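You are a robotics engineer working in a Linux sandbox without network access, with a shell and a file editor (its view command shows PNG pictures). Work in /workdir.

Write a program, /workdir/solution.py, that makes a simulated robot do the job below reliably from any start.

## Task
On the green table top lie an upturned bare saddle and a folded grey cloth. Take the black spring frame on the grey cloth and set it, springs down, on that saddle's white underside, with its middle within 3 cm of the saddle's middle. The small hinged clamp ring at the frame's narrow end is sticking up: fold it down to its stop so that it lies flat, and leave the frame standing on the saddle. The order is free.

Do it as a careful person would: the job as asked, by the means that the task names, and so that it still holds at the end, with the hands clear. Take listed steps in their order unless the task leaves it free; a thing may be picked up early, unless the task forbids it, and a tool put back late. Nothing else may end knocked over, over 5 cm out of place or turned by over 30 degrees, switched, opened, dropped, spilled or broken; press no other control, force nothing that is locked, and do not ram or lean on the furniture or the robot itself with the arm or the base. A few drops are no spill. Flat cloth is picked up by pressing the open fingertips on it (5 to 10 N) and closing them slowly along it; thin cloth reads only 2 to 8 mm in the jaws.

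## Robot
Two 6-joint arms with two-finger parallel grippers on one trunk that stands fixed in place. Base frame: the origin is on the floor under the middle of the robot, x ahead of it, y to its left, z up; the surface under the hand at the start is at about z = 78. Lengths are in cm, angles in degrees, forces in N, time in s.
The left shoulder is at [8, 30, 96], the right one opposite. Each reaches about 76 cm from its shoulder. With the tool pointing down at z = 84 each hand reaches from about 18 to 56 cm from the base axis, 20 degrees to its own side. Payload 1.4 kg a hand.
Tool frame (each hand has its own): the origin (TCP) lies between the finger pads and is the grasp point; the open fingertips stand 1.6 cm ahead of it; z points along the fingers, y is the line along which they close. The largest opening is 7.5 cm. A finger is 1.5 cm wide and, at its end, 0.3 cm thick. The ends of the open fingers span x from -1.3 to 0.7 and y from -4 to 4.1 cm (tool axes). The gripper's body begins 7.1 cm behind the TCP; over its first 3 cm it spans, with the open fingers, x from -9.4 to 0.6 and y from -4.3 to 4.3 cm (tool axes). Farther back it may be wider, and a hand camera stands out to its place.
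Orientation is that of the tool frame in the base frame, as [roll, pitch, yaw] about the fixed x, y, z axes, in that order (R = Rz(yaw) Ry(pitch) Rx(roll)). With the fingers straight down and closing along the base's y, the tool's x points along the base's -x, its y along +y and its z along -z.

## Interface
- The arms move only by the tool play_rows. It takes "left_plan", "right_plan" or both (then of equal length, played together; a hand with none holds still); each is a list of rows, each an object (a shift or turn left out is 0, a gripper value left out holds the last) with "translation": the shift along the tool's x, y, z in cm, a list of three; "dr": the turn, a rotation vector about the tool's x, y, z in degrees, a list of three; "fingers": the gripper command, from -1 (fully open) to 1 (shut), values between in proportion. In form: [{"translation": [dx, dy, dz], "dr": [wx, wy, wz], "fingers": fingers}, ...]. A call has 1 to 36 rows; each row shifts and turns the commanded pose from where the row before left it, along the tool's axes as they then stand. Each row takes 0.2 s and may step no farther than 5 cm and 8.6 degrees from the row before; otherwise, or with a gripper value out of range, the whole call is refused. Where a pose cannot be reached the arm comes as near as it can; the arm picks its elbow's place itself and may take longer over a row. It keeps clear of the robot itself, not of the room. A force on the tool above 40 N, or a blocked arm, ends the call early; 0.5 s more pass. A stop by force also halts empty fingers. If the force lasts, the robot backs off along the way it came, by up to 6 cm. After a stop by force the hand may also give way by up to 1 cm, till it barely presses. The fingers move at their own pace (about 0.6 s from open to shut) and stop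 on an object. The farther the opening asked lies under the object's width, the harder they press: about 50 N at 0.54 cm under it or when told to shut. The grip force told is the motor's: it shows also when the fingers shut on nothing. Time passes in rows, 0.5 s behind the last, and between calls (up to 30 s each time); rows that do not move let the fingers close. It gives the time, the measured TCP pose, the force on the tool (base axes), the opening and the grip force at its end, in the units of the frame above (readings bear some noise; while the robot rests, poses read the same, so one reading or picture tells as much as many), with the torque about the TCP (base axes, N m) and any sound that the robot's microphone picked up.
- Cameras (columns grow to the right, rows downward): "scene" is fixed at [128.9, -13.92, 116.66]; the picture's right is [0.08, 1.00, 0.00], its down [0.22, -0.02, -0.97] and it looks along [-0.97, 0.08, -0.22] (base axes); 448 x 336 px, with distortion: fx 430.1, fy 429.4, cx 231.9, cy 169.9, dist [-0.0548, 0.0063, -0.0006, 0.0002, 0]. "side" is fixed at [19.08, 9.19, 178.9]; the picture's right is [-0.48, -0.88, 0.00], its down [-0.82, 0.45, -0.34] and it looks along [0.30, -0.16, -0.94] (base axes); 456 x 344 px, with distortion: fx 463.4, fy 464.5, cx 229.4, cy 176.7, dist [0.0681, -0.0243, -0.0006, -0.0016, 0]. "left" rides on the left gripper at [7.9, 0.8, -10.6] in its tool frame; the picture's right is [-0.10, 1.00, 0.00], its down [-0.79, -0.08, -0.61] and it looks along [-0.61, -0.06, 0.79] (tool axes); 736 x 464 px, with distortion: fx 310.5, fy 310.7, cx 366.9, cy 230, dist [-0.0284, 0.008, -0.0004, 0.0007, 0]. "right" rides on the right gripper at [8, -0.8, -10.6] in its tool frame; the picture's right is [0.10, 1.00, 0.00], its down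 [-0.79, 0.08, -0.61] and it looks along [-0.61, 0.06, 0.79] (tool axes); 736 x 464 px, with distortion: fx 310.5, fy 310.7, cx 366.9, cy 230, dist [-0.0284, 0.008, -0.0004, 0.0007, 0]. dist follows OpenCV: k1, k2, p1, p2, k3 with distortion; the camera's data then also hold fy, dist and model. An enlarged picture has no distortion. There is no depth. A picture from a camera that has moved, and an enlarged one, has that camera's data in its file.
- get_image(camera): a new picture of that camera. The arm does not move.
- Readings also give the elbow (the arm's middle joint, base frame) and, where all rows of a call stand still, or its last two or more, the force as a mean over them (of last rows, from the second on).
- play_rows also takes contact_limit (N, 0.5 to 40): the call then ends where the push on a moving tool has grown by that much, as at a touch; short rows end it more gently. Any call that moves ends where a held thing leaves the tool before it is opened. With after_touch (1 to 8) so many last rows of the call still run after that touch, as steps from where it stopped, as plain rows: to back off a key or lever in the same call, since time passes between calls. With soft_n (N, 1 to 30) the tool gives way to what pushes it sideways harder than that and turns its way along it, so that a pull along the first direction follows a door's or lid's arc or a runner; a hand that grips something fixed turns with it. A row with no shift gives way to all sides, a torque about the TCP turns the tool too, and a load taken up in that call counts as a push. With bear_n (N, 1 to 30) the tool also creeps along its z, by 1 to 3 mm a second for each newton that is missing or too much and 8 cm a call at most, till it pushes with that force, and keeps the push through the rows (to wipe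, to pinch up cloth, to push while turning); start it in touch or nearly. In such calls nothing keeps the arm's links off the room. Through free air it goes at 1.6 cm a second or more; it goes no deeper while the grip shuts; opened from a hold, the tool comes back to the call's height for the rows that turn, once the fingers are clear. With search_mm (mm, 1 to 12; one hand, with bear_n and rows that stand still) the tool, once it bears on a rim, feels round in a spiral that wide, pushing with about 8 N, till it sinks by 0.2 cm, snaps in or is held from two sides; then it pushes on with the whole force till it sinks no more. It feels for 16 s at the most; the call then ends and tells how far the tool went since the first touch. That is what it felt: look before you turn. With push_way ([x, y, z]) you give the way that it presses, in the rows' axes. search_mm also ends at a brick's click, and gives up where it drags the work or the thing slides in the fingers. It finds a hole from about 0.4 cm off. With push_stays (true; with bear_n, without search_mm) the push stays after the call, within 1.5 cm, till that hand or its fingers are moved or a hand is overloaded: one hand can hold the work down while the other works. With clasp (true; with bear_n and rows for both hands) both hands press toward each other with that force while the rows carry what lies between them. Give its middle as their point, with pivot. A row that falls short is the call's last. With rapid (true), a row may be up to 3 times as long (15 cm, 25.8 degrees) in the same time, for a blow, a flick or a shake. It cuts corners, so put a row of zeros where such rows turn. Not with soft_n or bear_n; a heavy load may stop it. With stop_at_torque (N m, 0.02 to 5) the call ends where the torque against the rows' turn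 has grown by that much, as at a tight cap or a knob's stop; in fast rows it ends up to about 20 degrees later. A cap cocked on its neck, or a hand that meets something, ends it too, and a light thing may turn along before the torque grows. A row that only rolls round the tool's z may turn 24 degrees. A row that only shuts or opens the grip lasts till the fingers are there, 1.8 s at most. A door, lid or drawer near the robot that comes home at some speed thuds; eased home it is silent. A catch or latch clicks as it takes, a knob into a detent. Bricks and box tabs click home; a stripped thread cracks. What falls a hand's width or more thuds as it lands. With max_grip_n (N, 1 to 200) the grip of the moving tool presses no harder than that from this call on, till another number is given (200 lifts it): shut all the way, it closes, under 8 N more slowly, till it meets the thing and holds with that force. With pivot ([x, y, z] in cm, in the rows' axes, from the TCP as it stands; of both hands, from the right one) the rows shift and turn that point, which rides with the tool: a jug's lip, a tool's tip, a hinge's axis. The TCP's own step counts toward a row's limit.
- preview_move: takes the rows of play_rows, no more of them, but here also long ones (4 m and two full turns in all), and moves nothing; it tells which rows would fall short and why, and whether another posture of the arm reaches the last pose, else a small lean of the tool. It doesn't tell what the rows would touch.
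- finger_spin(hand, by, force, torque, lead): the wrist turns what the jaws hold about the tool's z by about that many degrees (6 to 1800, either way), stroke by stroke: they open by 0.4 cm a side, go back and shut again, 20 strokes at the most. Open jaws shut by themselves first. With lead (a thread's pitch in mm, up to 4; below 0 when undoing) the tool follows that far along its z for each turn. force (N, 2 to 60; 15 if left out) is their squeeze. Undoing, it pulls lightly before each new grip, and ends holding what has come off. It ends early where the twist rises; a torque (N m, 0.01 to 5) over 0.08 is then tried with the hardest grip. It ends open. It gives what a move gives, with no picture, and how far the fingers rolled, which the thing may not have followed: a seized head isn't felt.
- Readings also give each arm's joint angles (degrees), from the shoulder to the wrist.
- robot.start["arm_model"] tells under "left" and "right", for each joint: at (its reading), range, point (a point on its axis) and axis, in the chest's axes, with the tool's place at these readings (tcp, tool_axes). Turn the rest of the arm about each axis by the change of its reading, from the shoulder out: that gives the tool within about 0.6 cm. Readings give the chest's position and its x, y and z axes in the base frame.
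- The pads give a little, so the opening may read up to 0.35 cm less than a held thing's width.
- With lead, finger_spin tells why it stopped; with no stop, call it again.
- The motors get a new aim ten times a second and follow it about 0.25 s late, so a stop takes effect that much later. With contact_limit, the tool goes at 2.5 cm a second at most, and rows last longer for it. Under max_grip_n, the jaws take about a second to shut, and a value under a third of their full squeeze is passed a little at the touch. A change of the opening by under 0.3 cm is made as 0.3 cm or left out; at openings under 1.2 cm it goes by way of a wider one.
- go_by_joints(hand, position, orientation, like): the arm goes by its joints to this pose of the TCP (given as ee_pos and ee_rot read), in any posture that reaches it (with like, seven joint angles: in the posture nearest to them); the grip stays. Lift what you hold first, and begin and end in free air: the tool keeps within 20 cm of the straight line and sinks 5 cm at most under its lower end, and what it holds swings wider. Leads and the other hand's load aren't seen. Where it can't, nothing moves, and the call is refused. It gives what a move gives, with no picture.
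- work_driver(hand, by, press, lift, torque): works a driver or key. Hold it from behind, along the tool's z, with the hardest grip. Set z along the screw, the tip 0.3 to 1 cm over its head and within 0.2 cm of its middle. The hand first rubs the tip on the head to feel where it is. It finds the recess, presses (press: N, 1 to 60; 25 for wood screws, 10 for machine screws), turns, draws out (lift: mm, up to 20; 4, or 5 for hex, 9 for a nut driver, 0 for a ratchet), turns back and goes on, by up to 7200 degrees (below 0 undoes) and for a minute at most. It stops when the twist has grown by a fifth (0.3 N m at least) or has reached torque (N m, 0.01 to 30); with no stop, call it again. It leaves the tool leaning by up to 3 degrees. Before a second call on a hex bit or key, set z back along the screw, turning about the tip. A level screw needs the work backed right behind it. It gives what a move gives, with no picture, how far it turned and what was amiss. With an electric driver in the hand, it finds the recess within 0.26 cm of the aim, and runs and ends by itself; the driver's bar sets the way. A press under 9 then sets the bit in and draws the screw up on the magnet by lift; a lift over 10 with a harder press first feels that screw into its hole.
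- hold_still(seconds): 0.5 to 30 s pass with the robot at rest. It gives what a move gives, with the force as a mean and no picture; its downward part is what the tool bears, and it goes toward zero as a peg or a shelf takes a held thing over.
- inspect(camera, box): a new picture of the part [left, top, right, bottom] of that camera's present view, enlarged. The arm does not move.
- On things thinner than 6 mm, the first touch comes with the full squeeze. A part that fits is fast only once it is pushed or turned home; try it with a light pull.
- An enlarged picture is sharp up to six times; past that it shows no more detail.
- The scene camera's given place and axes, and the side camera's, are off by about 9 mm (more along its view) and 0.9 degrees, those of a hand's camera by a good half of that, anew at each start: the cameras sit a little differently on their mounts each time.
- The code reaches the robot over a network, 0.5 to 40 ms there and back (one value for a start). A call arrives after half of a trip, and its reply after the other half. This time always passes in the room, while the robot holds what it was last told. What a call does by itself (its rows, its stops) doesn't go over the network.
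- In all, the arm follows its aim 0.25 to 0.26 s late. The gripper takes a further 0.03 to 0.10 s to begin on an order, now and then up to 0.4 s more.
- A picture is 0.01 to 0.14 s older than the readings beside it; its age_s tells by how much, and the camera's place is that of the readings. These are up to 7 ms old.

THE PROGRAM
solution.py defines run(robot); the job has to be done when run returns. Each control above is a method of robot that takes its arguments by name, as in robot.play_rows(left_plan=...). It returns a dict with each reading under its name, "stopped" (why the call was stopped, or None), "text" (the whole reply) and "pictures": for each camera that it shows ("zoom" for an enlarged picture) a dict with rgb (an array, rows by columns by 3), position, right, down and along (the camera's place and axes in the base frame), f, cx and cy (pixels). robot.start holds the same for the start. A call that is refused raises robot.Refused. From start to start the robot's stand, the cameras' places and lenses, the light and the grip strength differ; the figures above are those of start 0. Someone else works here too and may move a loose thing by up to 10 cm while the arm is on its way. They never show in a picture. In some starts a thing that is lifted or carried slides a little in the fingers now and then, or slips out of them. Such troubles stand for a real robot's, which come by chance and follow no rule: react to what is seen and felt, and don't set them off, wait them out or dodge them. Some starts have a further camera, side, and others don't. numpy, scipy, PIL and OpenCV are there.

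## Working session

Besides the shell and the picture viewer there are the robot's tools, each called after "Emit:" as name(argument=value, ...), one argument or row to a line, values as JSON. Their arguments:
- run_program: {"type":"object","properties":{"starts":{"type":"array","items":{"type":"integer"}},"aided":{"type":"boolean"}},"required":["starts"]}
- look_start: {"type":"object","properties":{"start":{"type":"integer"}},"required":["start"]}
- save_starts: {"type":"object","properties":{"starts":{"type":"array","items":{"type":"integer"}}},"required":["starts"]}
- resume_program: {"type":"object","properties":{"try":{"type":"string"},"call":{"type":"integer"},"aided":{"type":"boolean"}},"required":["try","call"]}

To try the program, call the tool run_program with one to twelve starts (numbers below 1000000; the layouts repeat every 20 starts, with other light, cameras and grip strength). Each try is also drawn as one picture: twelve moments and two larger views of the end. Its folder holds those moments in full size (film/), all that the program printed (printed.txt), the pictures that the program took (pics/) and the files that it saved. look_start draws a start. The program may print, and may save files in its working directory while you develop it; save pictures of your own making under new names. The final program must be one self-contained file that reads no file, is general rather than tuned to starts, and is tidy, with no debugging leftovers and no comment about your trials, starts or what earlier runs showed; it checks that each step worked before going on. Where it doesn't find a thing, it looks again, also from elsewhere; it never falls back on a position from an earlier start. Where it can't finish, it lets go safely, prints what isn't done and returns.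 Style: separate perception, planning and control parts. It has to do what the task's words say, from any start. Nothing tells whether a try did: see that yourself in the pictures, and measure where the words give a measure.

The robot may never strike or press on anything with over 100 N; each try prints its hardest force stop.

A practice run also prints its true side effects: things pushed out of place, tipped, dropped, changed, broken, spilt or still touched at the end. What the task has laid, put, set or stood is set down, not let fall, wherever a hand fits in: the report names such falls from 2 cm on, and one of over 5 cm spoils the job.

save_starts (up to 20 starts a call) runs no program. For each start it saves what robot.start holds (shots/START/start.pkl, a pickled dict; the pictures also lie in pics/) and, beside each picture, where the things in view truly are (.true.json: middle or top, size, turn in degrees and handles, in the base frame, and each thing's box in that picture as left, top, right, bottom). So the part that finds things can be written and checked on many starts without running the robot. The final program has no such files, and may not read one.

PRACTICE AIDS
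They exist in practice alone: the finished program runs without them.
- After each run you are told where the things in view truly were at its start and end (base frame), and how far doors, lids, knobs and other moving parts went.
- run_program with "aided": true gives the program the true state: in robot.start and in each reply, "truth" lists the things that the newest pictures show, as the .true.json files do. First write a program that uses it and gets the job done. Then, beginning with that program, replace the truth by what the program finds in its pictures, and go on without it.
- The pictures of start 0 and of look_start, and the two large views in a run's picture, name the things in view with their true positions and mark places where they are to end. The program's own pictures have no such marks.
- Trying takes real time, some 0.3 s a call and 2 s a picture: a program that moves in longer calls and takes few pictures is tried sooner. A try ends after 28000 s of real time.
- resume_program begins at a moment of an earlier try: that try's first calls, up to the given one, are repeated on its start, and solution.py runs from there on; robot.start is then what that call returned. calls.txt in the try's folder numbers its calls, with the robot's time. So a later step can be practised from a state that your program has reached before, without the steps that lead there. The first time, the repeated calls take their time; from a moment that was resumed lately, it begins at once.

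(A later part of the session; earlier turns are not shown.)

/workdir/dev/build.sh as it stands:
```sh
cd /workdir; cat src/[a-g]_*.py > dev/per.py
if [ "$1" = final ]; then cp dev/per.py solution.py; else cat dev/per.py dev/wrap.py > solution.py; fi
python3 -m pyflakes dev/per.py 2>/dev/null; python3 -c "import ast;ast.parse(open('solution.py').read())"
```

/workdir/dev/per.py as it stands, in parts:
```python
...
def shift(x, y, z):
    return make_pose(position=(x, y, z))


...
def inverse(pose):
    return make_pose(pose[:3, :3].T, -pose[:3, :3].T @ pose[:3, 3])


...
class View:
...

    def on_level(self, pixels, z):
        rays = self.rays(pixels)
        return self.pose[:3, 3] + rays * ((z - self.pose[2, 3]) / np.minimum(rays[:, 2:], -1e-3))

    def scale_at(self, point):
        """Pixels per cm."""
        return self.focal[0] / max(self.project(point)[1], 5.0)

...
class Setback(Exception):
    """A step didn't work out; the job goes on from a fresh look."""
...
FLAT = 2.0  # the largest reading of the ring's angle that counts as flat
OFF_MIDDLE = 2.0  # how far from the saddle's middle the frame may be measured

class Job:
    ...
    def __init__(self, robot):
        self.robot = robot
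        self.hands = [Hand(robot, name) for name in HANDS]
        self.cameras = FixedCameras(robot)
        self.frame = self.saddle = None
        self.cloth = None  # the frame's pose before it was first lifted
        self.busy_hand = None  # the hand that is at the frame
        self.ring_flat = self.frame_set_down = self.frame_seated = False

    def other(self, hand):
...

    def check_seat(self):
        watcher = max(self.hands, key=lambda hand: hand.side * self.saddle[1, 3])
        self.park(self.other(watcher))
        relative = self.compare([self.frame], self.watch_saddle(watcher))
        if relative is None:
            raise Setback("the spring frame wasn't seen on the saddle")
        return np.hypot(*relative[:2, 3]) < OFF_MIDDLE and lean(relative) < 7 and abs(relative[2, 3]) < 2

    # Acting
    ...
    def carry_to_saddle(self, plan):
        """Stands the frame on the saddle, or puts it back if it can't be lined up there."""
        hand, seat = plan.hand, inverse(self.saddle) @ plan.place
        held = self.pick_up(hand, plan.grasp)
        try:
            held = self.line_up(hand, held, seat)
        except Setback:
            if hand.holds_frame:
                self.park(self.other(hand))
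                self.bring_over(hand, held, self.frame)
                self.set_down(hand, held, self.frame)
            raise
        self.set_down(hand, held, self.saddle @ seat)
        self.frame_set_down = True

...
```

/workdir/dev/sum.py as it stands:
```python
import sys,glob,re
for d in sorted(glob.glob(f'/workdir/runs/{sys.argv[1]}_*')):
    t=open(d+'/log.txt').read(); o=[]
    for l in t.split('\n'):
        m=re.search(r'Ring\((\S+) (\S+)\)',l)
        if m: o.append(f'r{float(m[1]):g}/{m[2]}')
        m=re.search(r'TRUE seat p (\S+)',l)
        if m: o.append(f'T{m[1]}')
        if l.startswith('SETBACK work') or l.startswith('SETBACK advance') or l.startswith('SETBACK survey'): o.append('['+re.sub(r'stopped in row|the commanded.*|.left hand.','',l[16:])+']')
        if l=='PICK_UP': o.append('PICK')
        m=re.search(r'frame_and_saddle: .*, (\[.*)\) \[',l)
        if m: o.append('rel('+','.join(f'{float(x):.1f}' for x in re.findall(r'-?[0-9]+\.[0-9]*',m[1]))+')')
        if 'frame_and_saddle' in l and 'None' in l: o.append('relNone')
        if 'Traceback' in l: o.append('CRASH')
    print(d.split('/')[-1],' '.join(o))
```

```bash
cd /workdir && python3 dev/sum.py 027; grep -n "frame_and_saddle\|TRUE\|CHECK_SEAT\|SET_DOWN\|LINE_UP\|plan_carry" runs/027_start106/log.txt | cut -c1-230
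```

```text
027_start103 T80.0 r81/1.6 r81/1.6 T30.9 r30/1.5 T-0.0 r0/2.8 PICK r0/2.6 rel(-8.1,28.6,4.2,18.0,1.3) rel(0.5,2.6,4.2,-27.9,0.8) rel(-0.2,-0.2,4.9,-25.6,1.0) r-3/3.0 rel(-0.4,-0.6,0.1,-28.3,0.2)
027_start105 T80.0 r81/1.9 r84/1.0 T24.2 r24/2.1 T-0.0 r-1.5/2.1 PICK r0/3.2 rel(-8.2,29.5,3.8,18.6,2.3) rel(0.8,-0.4,5.0,-25.6,1.7) r-1.5/1.9 rel(-0.2,-0.8,0.3,-28.7,0.8)
027_start106 T80.0 r81/1.4 r78/1.9 T31.1 r24/2.2 T-0.0 r0/2.5 PICK r0/2.6 [ 9 : the held thing left the tool; ] r0/2.6 PICK r0/2.5 relNone rel(1.5,1.1,3.1,-26.4,4.6) rel(-0.4,-0.4,4.2,-25.9,1.5) r-1.5/2.5 rel(-2.2,-0.3,0.6,-30.4,1.7) PICK r0/2.8 relNone rel(1.9,0.1,4.7,-25.6,3.1) rel(-0.1,0.8,3.2,-26.4,1.5) r-1.5/2.6 rel(-2.0,-0.2,0.4,-27.9,2.5) PICK r0/3.2 relNone rel(1.8,0.2,3.7,-25.5,4.1) rel(-0.3,0.4,3.4,-25.8,2.3) r-3/2.5 rel(-2.3,-0.2,0.9,-29.4,2.4) PICK r0/2.8 relNone [the spring frame has left the fingers] r-3/2.7 PICK r0/3.1 [ 6 : the held thing left the tool; ] r-3/2.4 PICK r0/3.1 relNone rel(0.8,-0.8,4.9,-26.9,1.7) rel(-0.5,-0.2,3.7,-26.5,1.4) r-1.5/2.5 rel(-0.5,0.3,0.5,-28.4,1.6)
027_start111 T80.0 r81/1.8 r81/1.9 T22.1 r24/1.4 T-0.0 r0/2.8 PICK r-3/2.6 [ 9 : the held thing left the tool; ] r-1.5/2.4 PICK r-1.5/2.6 rel(-8.7,28.9,4.0,21.8,0.7) rel(0.5,-0.6,3.7,-26.8,3.6) r-3/2.3 rel(-0.5,-0.5,0.1,-27.1,0.6)
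7:   #1 get_image scene TRUE spring ([51.9, 13.0, 84.3], -90.0, 0) TRUE bicycl ([50.9, -17.6, 82.4], -111.0, 0) TRUE seat p 80.0 TRUE folded ([52.0, 13.0, 79.0], -90.0, 0)
51:   #19 get_image left TRUE seat p 31.1
65:   #25 get_image left TRUE spring ([51.6, 13.0, 84.3], -90.0, 0) TRUE seat p -0.0
71:  plan_carry: left tilt 58 place hd -47 [0.0s]
94:   #36 hold_still  TRUE spring ([51.0, 12.5, 84.3], -90.0, 0)
129:  plan_carry: left tilt 58 place hd -46 [0.3s]
154:LINE_UP
157:   #56 inspect scene TRUE spring ([51.1, 12.1, 94.5], -90.0, 1) TRUE folded ([52.0, 12.9, 79.0], -90.0, 0)
164:  frame_and_saddle: ([ 51.28 -18.05  85.8 ] hd -19.4 lean 0.0, None) [1.3s]
173:   #61 get_image right TRUE spring ([51.3, -17.5, 93.8], -138.0, 2)
189:  frame_and_saddle: ([ 48.45 -16.29  85.8 ] hd -22.0 lean 0.0, [1.51 1.06 3.1 ] hd -26.4 lean 4.6) [3.6s]
196:   #66 get_image right TRUE spring ([48.9, -17.6, 94.6], -138.0, 1)
208:  frame_and_saddle: ([ 48.24 -16.03  85.8 ] hd -22.4 lean 0.0, [-0.38 -0.37  4.16] hd -25.9 lean 1.5) [3.2s]
209:SET_DOWN
231:   #77 get_image right TRUE spring ([48.6, -17.1, 90.1], -140.0, 0)
234:CHECK_SEAT
248:  frame_and_saddle: ([ 51.48 -18.19  85.8 ] hd -18.3 lean 0.0, [-2.21 -0.35  0.61] hd -30.4 lean 1.7) [1.6s]
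249:  plan_carry: left tilt 58 place hd -45 [0.0s]
278:LINE_UP
281:   #93 inspect scene TRUE spring ([48.7, -17.3, 93.2], -140.0, 2)
291:  frame_and_saddle: ([ 51.58 -18.3   85.8 ] hd -18.6 lean 0.0, None) [3.2s]
300:   #98 get_image right TRUE spring ([51.3, -18.2, 95.4], -138.0, 0)
315:  frame_and_saddle: ([ 48.57 -16.25  85.8 ] hd -22.2 lean 0.0, [1.93 0.12 4.73] hd -25.6 lean 3.1) [5.2s]
322:   #103 get_image right TRUE spring ([49.4, -16.9, 93.8], -138.0, 1)
337:  frame_and_saddle: ([ 48.09 -16.05  85.8 ] hd -22.3 lean 0.0, [-0.1   0.75  3.22] hd -26.4 lean 1.5) [3.3s]
338:SET_DOWN
360:   #114 get_image right TRUE spring ([48.6, -17.0, 90.1], -139.0, 0)
363:CHECK_SEAT
377:  frame_and_saddle: ([ 51.71 -18.34  85.8 ] hd -18.3 lean 0.0, [-2.04 -0.16  0.42] hd -27.9 lean 2.5) [2.3s]
378:  plan_carry: left tilt 58 place hd -45 [0.0s]
407:LINE_UP
410:   #130 inspect scene TRUE spring ([48.9, -17.0, 93.5], -139.0, 2)
420:  frame_and_saddle: ([ 51.64 -18.34  85.8 ] hd -17.9 lean 0.0, None) [3.9s]
431:   #136 get_image right TRUE spring ([51.3, -18.3, 94.4], -137.0, 1)
446:  frame_and_saddle: ([ 48.43 -16.35  85.8 ] hd -22.2 lean 0.0, [1.84 0.22 3.66] hd -25.5 lean 4.1) [3.2s]
453:   #141 get_image right TRUE spring ([49.3, -17.2, 93.9], -138.0, 0)
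468:  frame_and_saddle: ([ 48.09 -16.02  85.8 ] hd -22.1 lean 0.0, [-0.27  0.36  3.37] hd -25.8 lean 2.3) [5.4s]
469:SET_DOWN
491:   #152 get_image right TRUE spring ([48.6, -17.1, 90.1], -139.0, 0)
494:CHECK_SEAT
508:  frame_and_saddle: ([ 51.52 -18.23  85.8 ] hd -18.9 lean 0.0, [-2.3  -0.25  0.92] hd -29.4 lean 2.4) [2.5s]
509:  plan_carry: left tilt 58 place hd -46 [0.0s]
536:LINE_UP
539:   #167 inspect scene TRUE spring ([48.8, -17.2, 93.3], -140.0, 2)
549:  frame_and_saddle: ([ 51.86 -18.51  85.8 ] hd -17.5 lean 0.0, None) [2.9s]
552:   #170 hold_still  TRUE spring ([48.9, -17.7, 90.1], -140.0, 0)
588:  plan_carry: left tilt 58 place hd -46 [0.0s]
616:   #192 hold_still  TRUE spring ([48.9, -17.5, 90.1], -141.0, 0) TRUE bicycl ([51.0, -17.6, 82.4], -111.0, 0)
651:  plan_carry: left tilt 58 place hd -46 [0.0s]
680:LINE_UP
683:   #214 inspect scene TRUE spring ([49.1, -17.5, 93.7], -142.0, 2)
693:  frame_and_saddle: ([ 51.68 -18.31  85.8 ] hd -17.5 lean 0.0, None) [3.9s]
704:   #220 get_image right TRUE spring ([51.2, -18.2, 94.8], -137.0, 1)
719:  frame_and_saddle: ([ 49.68 -15.72  85.8 ] hd -20.9 lean 0.0, [ 0.79 -0.83  4.87] hd -26.9 lean 1.7) [4.9s]
726:   #225 get_image right TRUE spring ([50.4, -17.1, 93.3], -137.0, 1)
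741:  frame_and_saddle: ([ 49.53 -15.57  85.8 ] hd -20.8 lean 0.0, [-0.53 -0.21  3.66] hd -26.5 lean 1.4) [4.6s]
742:SET_DOWN
764:   #236 get_image right TRUE spring ([50.6, -17.2, 90.1], -137.0, 0)
767:CHECK_SEAT
781:  frame_and_saddle: ([ 51.64 -18.29  85.8 ] hd -19.0 lean 0.0, [-0.52  0.33  0.46] hd -28.4 lean 1.6) [2.4s]
```

```bash
cd /workdir && cat dev/t21.py dev/t22.py; du -sh runs; df -h /workdir | tail -1
```

```text
import sys,pickle,glob; sys.path.insert(0,'dev')
from per import *
out=[]
def things(r):
    th=r['truth']; th=th['things'] if isinstance(th,dict) else th
    return {t['name']:t for t in th if t['centre'][0]<78 and abs(t['centre'][1])<45}
for d in sorted(glob.glob('runs/01[14]_*')):
    L=pickle.load(open(d+'/log.pkl','rb'))
    for i,(n,kw,r) in enumerate(L):
        if n=='inspect' and kw['camera']=='scene':
            pics={'scene':r['pictures']['zoom']}
            if L[i+1][0]=='inspect': pics['side']=L[i+1][2]['pictures']['zoom']
            rr=[r,L[i+1][2]]
            js=[i-1] if '014' in d else [i+2,i+3]
            for j in js:
                if j<len(L) and L[j][0]=='get_image' and L[j][1]['camera'] in HANDS:
                    pics['hand']=L[j][2]['pictures'][L[j][1]['camera']]; break
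            th={}
            for x in rr[::-1]: th.update(things(x))
            if 'spring frame' not in th or 'bicycle saddle' not in th: continue
            f,s=th['spring frame'],th['bicycle saddle']
            F=shift(*f['centre'])@turn('z',f['yaw']+90)@shift(0,0,-4.3); S=shift(*s['centre'][:2],85.8)@turn('z',s['yaw']+90)
            rec=dict(d=d,i=i,F=F,S=S,tilt=f['tilt'],v={})
            for k,p in pics.items():
                v=View(p); sf=saddle_around(v,S); ff=frame_around(v,F,7)
                rec['v'][k]=(sf.pose,worth(sf),ff.pose,worth(ff),v.pose[:3,3])
            out.append(rec)
    print(d,len(out),flush=True)
pickle.dump(out,open('dev/fus.pkl','wb'))
import sys,pickle,glob; sys.path.insert(0,'dev')
from per import *
np.set_printoptions(precision=2,suppress=True,linewidth=200)
R=pickle.load(open('dev/fus.pkl','rb'))
def kind(r):
    d=r['F'][:3,3]-r['S'][:3,3]
    return 'lift' if np.hypot(*d[:2])>12 else 'seat' if d[2]<0.5 else 'hover'
for kd in ('lift','hover','seat'):
  for k in ('scene','side','hand'):
    E=[];n=0;W=[]
    for r in R:
        if kind(r)!=kd or k not in r['v']: continue
        n+=1
        S,ws,F,wf,c=r['v'][k]
        if min(ws,wf)<0.42: continue
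        e=(F[:3,3]-S[:3,3])-(r['F'][:3,3]-r['S'][:3,3])
        u=F[:3,3]-c; u/=np.linalg.norm(u)
        E.append(np.r_[e,e@u,np.linalg.norm(e-(e@u)*u),heading(S)-heading(r['S']),heading(F)-heading(r['F']),lean(S)]); W.append((ws,wf))
    if E: print(kd,k,len(E),'of',n,'mean',np.mean(E,0),'sd',np.std(E,0),'w',np.mean(W,0))
def fuse(r,cams,along,gate,base,thr=0.42):
    s=[(r['v'][k]) for k in cams if k in r['v'] and r['v'][k][1]>=.42 and r['v'][k][3]>=thr]
    if not s: return None
    Sb=level_at(max(s,key=lambda x:x[1])[0],PAN_Z)
    sg=[]
    for S,ws,F,wf,c in s:
        rel=inverse(S)@F; sight=(inverse(S)@np.r_[c,1])[:3]
        if base: rel[:3,3]=Sb[:3,:3].T@(F[:3,3]-S[:3,3]); sight=Sb[:3,:3].T@(c-F[:3,3])
        sg.append((ws*wf,rel,sight))
    best=max(sg,key=lambda x:x[0])[1]; T=np.zeros((6,6)); p=np.zeros(6)
    for w,pose,sight in sg:
        if np.all(np.less(gap(pose,best),gate)):
            f=np.eye(6); f[:3,:3]-=along*np.outer(sight,sight)/(sight@sight)
            T+=w**WP*f; p+=w**WP*f@difference(pose,best)
    rel=displaced(best,np.linalg.solve(T,p))
    e=Sb[:3,:3]@rel[:3,3]-(r['F'][:3,3]-r['S'][:3,3])
    return np.r_[e,heading(rel)-heading(inverse(r['S'])@r['F'])]
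for cams in (('scene','side','hand'),('scene','hand'),('hand',),('side','hand')):
  for WP,along,gate,base,thr in ((2,.93,(3,10),0,.42),(2,.93,(8,14),0,.42),(2,.97,(8,14),1,.42),(1,.97,(8,14),1,.42),(1,.97,(8,14),0,.42),(0,.97,(8,14),1,.42),(1,.99,(8,14),1,.42),(1,.97,(8,14),1,.3)):
    o=''
    for kd in ('lift','hover','seat'):
        E=[fuse(r,cams,along,gate,base,thr) for r in R if kind(r)==kd]; n=len(E); E=np.array([e for e in E if e is not None])
        if len(E): xy=np.hypot(*E[:,:2].T); o+=f' | {kd} {len(E)}/{n} xy {np.sqrt(np.mean(xy**2)):.2f} max {xy.max():.2f} z {E[:,2].mean():.1f}±{E[:,2].std():.1f} hd {E[:,3].mean():.1f}±{E[:,3].std():.1f}'
    print(''.join(c[1] for c in cams),WP,along,gate,base,thr,o)
3.0G	runs
/dev/vda        252G  4.4G   77G   6% /
```

```bash
cd /workdir && python3 - <<'E'
import re
p='src/c_vision.py'; s=open(p).read()
a=s.index("    def on_level(self"); b=s.index("    def scale_at(self")
s=s[:a]+s[b:]; open(p,'w').write(s)

p='src/g_job.py'; s=open(p).read()
s=s.replace("""        self.busy_hand = None  # the hand that is at the frame
""","""        self.busy_hand = None  # the hand that is at the frame
        self.allowance = np.zeros(2)  # by which the frame is aimed off its seat, in the saddle's axes
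""")
s=s.replace("""    def check_seat(self):
        watcher""","""    def check_seat(self):
        \"\"\"Whether the frame stands in the saddle's middle; a part of any miss is allowed for from now on.\"\"\"
        watcher""")
s=s.replace("""            raise Setback("the spring frame wasn't seen on the saddle")
""","""            raise Setback("the spring frame wasn't seen on the saddle")
        self.allowance = np.clip(self.allowance - 0.55 * relative[:2, 3], -1.4, 1.4)
""")
s=s.replace("hand, seat = plan.hand, inverse(self.saddle) @ plan.place","hand, seat = plan.hand, shift(*self.allowance, 0) @ inverse(self.saddle) @ plan.place")
s=s.replace("OFF_MIDDLE = 2.0 ","OFF_MIDDLE = 2.1 ")
open(p,'w').write(s)
E
sh dev/build.sh
python3 - <<'E'
import ast,re,collections
s=open('/workdir/dev/per.py').read(); t=ast.parse(s)
names=set()
for n in ast.walk(t):
    if isinstance(n,(ast.FunctionDef,ast.ClassDef)): names.add(n.name)
    if isinstance(n,ast.Name) and isinstance(n.ctx,ast.Store): names.add(n.id)
    if isinstance(n,ast.Attribute) and isinstance(n.ctx,ast.Store): names.add(n.attr)
    if isinstance(n,ast.arg): names.add(n.arg)
print([n for n in names if len(re.findall(r'\b'+n+r'\b',s))<2])
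print(max(len(l) for l in s.split('\n')))
E
python3 dev/t22.py | grep " 1 0.97 (8, 14) 1 0.42\|^seat\|^hover"
```

```text
[]
119
hover scene 47 of 55 mean [-1.57  0.4  -0.85  1.9   0.2   2.62  0.23  0.89] sd [1.05 0.56 0.59 1.21 0.12 1.12 0.93 0.37] w [0.82 0.56]
hover side 43 of 55 mean [ 0.07 -0.1  -0.96  1.04  0.22  1.65 -0.05  0.65] sd [0.36 0.33 0.61 0.65 0.12 1.13 0.43 0.37] w [0.61 0.52]
hover hand 50 of 50 mean [ 0.52  0.55 -0.39  0.85  0.5   3.68  0.66  2.2 ] sd [0.57 0.44 0.53 0.56 0.49 4.46 2.02 1.11] w [0.76 0.58]
seat scene 22 of 22 mean [-1.36  0.27 -0.71  1.62  0.09  2.76  0.31  0.77] sd [0.72 0.54 0.36 0.84 0.08 1.23 0.66 0.42] w [0.75 0.68]
seat side 19 of 22 mean [ 0.09 -0.15 -0.8   0.85  0.12  1.79 -0.1   0.67] sd [0.2  0.27 0.54 0.57 0.03 0.86 0.41 0.44] w [0.71 0.72]
seat hand 21 of 21 mean [ 0.7   0.53 -0.54  1.01  0.23  3.97  0.54  2.26] sd [0.46 0.24 0.32 0.54 0.25 4.88 2.05 1.35] w [0.69 0.74]
cia 1 0.97 (8, 14) 1 0.42  | lift 20/20 xy 0.44 max 0.77 z -0.1±0.3 hd -2.1±0.7 | hover 55/55 xy 0.53 max 1.46 z -0.0±0.3 hd -2.4±1.2 | seat 22/22 xy 0.18 max 0.43 z 0.0±0.1 hd -2.6±1.2
ca 1 0.97 (8, 14) 1 0.42  | lift 20/20 xy 2.26 max 3.64 z -0.9±0.3 hd -2.4±1.0 | hover 54/55 xy 0.76 max 2.24 z -0.1±0.3 hd -2.7±1.6 | seat 22/22 xy 0.35 max 0.98 z 0.0±0.1 hd -3.0±1.7
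a 1 0.97 (8, 14) 1 0.42  | hover 50/55 xy 1.05 max 2.04 z -0.4±0.5 hd -3.0±3.2 | seat 21/22 xy 1.02 max 2.04 z -0.5±0.3 hd -3.4±3.2
ia 1 0.97 (8, 14) 1 0.42  | lift 20/20 xy 0.50 max 0.94 z -1.5±0.5 hd -1.6±0.5 | hover 53/55 xy 0.74 max 2.04 z -0.1±0.5 hd -2.3±2.2 | seat 22/22 xy 0.26 max 0.46 z -0.0±0.2 hd -2.7±1.5
```

```bash
cd /workdir && sed -i 's/OFF_MIDDLE = 2.1 /OFF_MIDDLE = 2.0 /' src/g_job.py && sh dev/build.sh && grep -n "allowance\|OFF_MIDDLE" src/g_job.py
```

```text
7:OFF_MIDDLE = 2.0  # how far from the saddle's middle the frame may be measured
20:        self.allowance = np.zeros(2)  # by which the frame is aimed off its seat, in the saddle's axes
105:        self.allowance = np.clip(self.allowance - 0.55 * relative[:2, 3], -1.4, 1.4)
106:        return np.hypot(*relative[:2, 3]) < OFF_MIDDLE and lean(relative) < 7 and abs(relative[2, 3]) < 2
223:        hand, seat = plan.hand, shift(*self.allowance, 0) @ inverse(self.saddle) @ plan.place
```

Emit:
run_program(
  starts=[106,126,146],
  aided=true,
)

```text
start 106: the program ran to its end; ended at 86 s after 61 calls; force stops 0; side effects: none; picture: runs/028_start106/film.png
truly, at the start (base frame, cm): spring frame middle [51.9, 13.0, 84.3], turned -90.0 degrees; bicycle saddle middle [50.9, -17.6, 82.4], turned -111.0 degrees; seat post clamp middle [53.6, 13.0, 89.3], turned to 80.0 degrees (shut 0.0, open 100.0); flange nut middle [46.0, -31.6, 78.3], turned -50.0 degrees; flange nut middle [50.1, -36.6, 78.3], turned -21.0 degrees; flange nut middle [52.0, -33.7, 78.3], turned -67.0 degrees; flange nut middle [52.2, -35.0, 78.3], turned -44.0 degrees; flange nut middle [53.9, -32.0, 78.3], turned -90.0 degrees; folded cleaning cloth middle [52.0, 13.0, 79.0], turned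 -90.0 degrees; torn bag of nuts middle [67.2, -38.7, 79.4]; water bottle middle [62.9, -65.0, 81.0], turned -53.0 degrees; bottle cap middle [54.3, -71.6, 81.0], turned -53.0 degrees
truly, at the end (base frame, cm): spring frame middle [48.8, -17.4, 90.1], turned -139.0 degrees; bicycle saddle middle [50.9, -17.6, 82.4], turned -111.0 degrees; seat post clamp middle [51.0, -19.9, 93.2], turned to -0.0 degrees (shut 0.0, open 100.0); flange nut middle [46.0, -31.6, 78.3], turned -50.0 degrees; flange nut middle [50.1, -36.6, 78.3], turned -21.0 degrees; flange nut middle [52.2, -35.0, 78.3], turned -44.0 degrees; flange nut middle [52.0, -33.7, 78.3], turned -67.0 degrees; flange nut middle [53.9, -32.0, 78.3], turned -90.0 degrees; folded cleaning cloth middle [52.0, 13.0, 79.0], turned -90.0 degrees; torn bag of nuts middle [67.2, -38.7, 79.4]; bottle cap middle [54.3, -71.6, 81.0], turned -53.0 degrees; water bottle middle [62.9, -65.0, 81.0], turned -53.0 degrees
truly, parts that move: seat post clamp turns from 0 (shut) to 100 (open) degrees: 80 at the start, -0 to 80 on the way, -0 at the end; seat post clamp turns from 0 (shut) to 100 (open) degrees: 31.6 at the start, 18.5 to 31.6 on the way, 18.5 at the end; seat post clamp turns from 0 (shut) to 100 (open) degrees: -0 at the start, -0 to -0 on the way, -0 at the end; seat post clamp turns from 0 (shut) to 100 (open) degrees: -0 at the start, -0 to -0 on the way, -0 at the end; seat post clamp turns from 0 (shut) to 100 (open) degrees: -0 at the start, -0 to -0 on the way, -0 at the end; seat post clamp turns from 0 (shut) to 100 (open) degrees: -0 at the start, -0 to -0 on the way, -0 at the end

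start 126: the program ran to its end; ended at 82 s after 60 calls; force stops 0; side effects: none; picture: runs/028_start126/film.png
truly, at the start (base frame, cm): spring frame middle [51.9, 13.0, 84.3], turned -90.0 degrees; bicycle saddle middle [50.9, -17.6, 82.4], turned -111.0 degrees; seat post clamp middle [53.6, 13.0, 89.3], turned to 80.0 degrees (shut 0.0, open 100.0); flange nut middle [46.0, -31.6, 78.3], turned -50.0 degrees; flange nut middle [50.1, -36.6, 78.3], turned -21.0 degrees; flange nut middle [52.0, -33.7, 78.3], turned -67.0 degrees; flange nut middle [52.2, -35.0, 78.3], turned -44.0 degrees; flange nut middle [53.9, -32.0, 78.3], turned -90.0 degrees; folded cleaning cloth middle [52.0, 13.0, 79.0], turned -90.0 degrees; torn bag of nuts middle [67.2, -38.7, 79.4]; water bottle middle [62.9, -65.0, 81.0], turned -53.0 degrees; bottle cap middle [54.3, -71.6, 81.0], turned -53.0 degrees
truly, at the end (base frame, cm): spring frame middle [50.0, -17.9, 90.1], turned -140.0 degrees; bicycle saddle middle [50.9, -17.6, 82.4], turned -111.0 degrees; seat post clamp middle [52.1, -20.4, 93.2], turned to -0.0 degrees (shut 0.0, open 100.0); flange nut middle [46.0, -31.6, 78.3], turned -50.0 degrees; flange nut middle [50.1, -36.6, 78.3], turned -21.0 degrees; flange nut middle [52.2, -35.0, 78.3], turned -44.0 degrees; flange nut middle [52.0, -33.7, 78.3], turned -67.0 degrees; flange nut middle [53.9, -32.0, 78.3], turned -90.0 degrees; folded cleaning cloth middle [52.0, 13.0, 79.0], turned -90.0 degrees; torn bag of nuts middle [67.2, -38.7, 79.4]; bottle cap middle [54.3, -71.6, 81.0], turned -53.0 degrees; water bottle middle [62.9, -65.0, 81.0], turned -53.0 degrees
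truly, parts that move: seat post clamp turns from 0 (shut) to 100 (open) degrees: 80 at the start, -0 to 80 on the way, -0 at the end; seat post clamp turns from 0 (shut) to 100 (open) degrees: 29.1 at the start, 17.8 to 29.1 on the way, 17.8 at the end; seat post clamp turns from 0 (shut) to 100 (open) degrees: -0 at the start, -0 to -0 on the way, -0 at the end; seat post clamp turns from 0 (shut) to 100 (open) degrees: -0 at the start, -0 to -0 on the way, -0 at the end; seat post clamp turns from 0 (shut) to 100 (open) degrees: -0 at the start, -0 to -0 on the way, -0 at the end; seat post clamp turns from 0 (shut) to 100 (open) degrees: -0 at the start, -0 to -0 on the way, -0 at the end

start 146: the program ran to its end; ended at 106 s after 73 calls; force stops 0; side effects: none; picture: runs/028_start146/film.png
truly, at the start (base frame, cm): spring frame middle [51.9, 13.0, 84.3], turned -90.0 degrees; bicycle saddle middle [50.9, -17.6, 82.4], turned -111.0 degrees; seat post clamp middle [53.6, 13.0, 89.3], turned to 80.0 degrees (shut 0.0, open 100.0); flange nut middle [46.0, -31.6, 78.3], turned -50.0 degrees; flange nut middle [50.1, -36.6, 78.3], turned -21.0 degrees; flange nut middle [52.0, -33.7, 78.3], turned -67.0 degrees; flange nut middle [52.2, -35.0, 78.3], turned -44.0 degrees; flange nut middle [53.9, -32.0, 78.3], turned -90.0 degrees; folded cleaning cloth middle [52.0, 13.0, 79.0], turned -90.0 degrees; torn bag of nuts middle [67.2, -38.7, 79.4]; water bottle middle [62.9, -65.0, 81.0], turned -53.0 degrees
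truly, at the end (base frame, cm): spring frame middle [50.1, -17.4, 90.1], turned -136.0 degrees; bicycle saddle middle [50.9, -17.6, 82.4], turned -111.0 degrees; seat post clamp middle [52.4, -19.7, 93.2], turned to -0.0 degrees (shut 0.0, open 100.0); flange nut middle [46.0, -31.6, 78.3], turned -50.0 degrees; flange nut middle [50.1, -36.6, 78.3], turned -21.0 degrees; flange nut middle [52.2, -35.0, 78.3], turned -44.0 degrees; flange nut middle [52.0, -33.7, 78.3], turned -67.0 degrees; flange nut middle [53.9, -32.0, 78.3], turned -90.0 degrees; folded cleaning cloth middle [52.0, 12.9, 79.0], turned -90.0 degrees; torn bag of nuts middle [67.2, -38.7, 79.4]; bottle cap middle [54.3, -71.6, 81.0], turned -53.0 degrees; water bottle middle [62.9, -65.0, 81.0], turned -53.0 degrees
truly, parts that move: seat post clamp turns from 0 (shut) to 100 (open) degrees: 80 at the start, -0 to 80 on the way, -0 at the end; seat post clamp turns from 0 (shut) to 100 (open) degrees: 35.7 at the start, -0 to 35.7 on the way, -0 at the end; seat post clamp turns from 0 (shut) to 100 (open) degrees: -0 at the start, -0 to -0 on the way, -0 at the end; seat post clamp turns from 0 (shut) to 100 (open) degrees: -0 at the start, -0 to -0 on the way, -0 at the end; seat post clamp turns from 0 (shut) to 100 (open) degrees: -0 at the start, -0 to -0 on the way, -0 at the end
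Looking again: stopped in row 9 (left hand): the held thing left the tool; the commanded pose is now the measured one
```

```bash
cd /workdir && sh dev/build.sh final && cp solution.py dev/final_029.py && tail -12 solution.py && rm -rf runs/00*
```

```text
            if self.ring_flat and self.frame_seated:
                break
        self.withdraw()


def run(robot):
    job = Job(robot)
    job.work()
    if not job.ring_flat:
        print("Not done: the clamp ring wasn't seen to lie flat.")
    if not job.frame_seated:
        print("Not done: the spring frame wasn't seen to stand in the middle of the saddle.")
```

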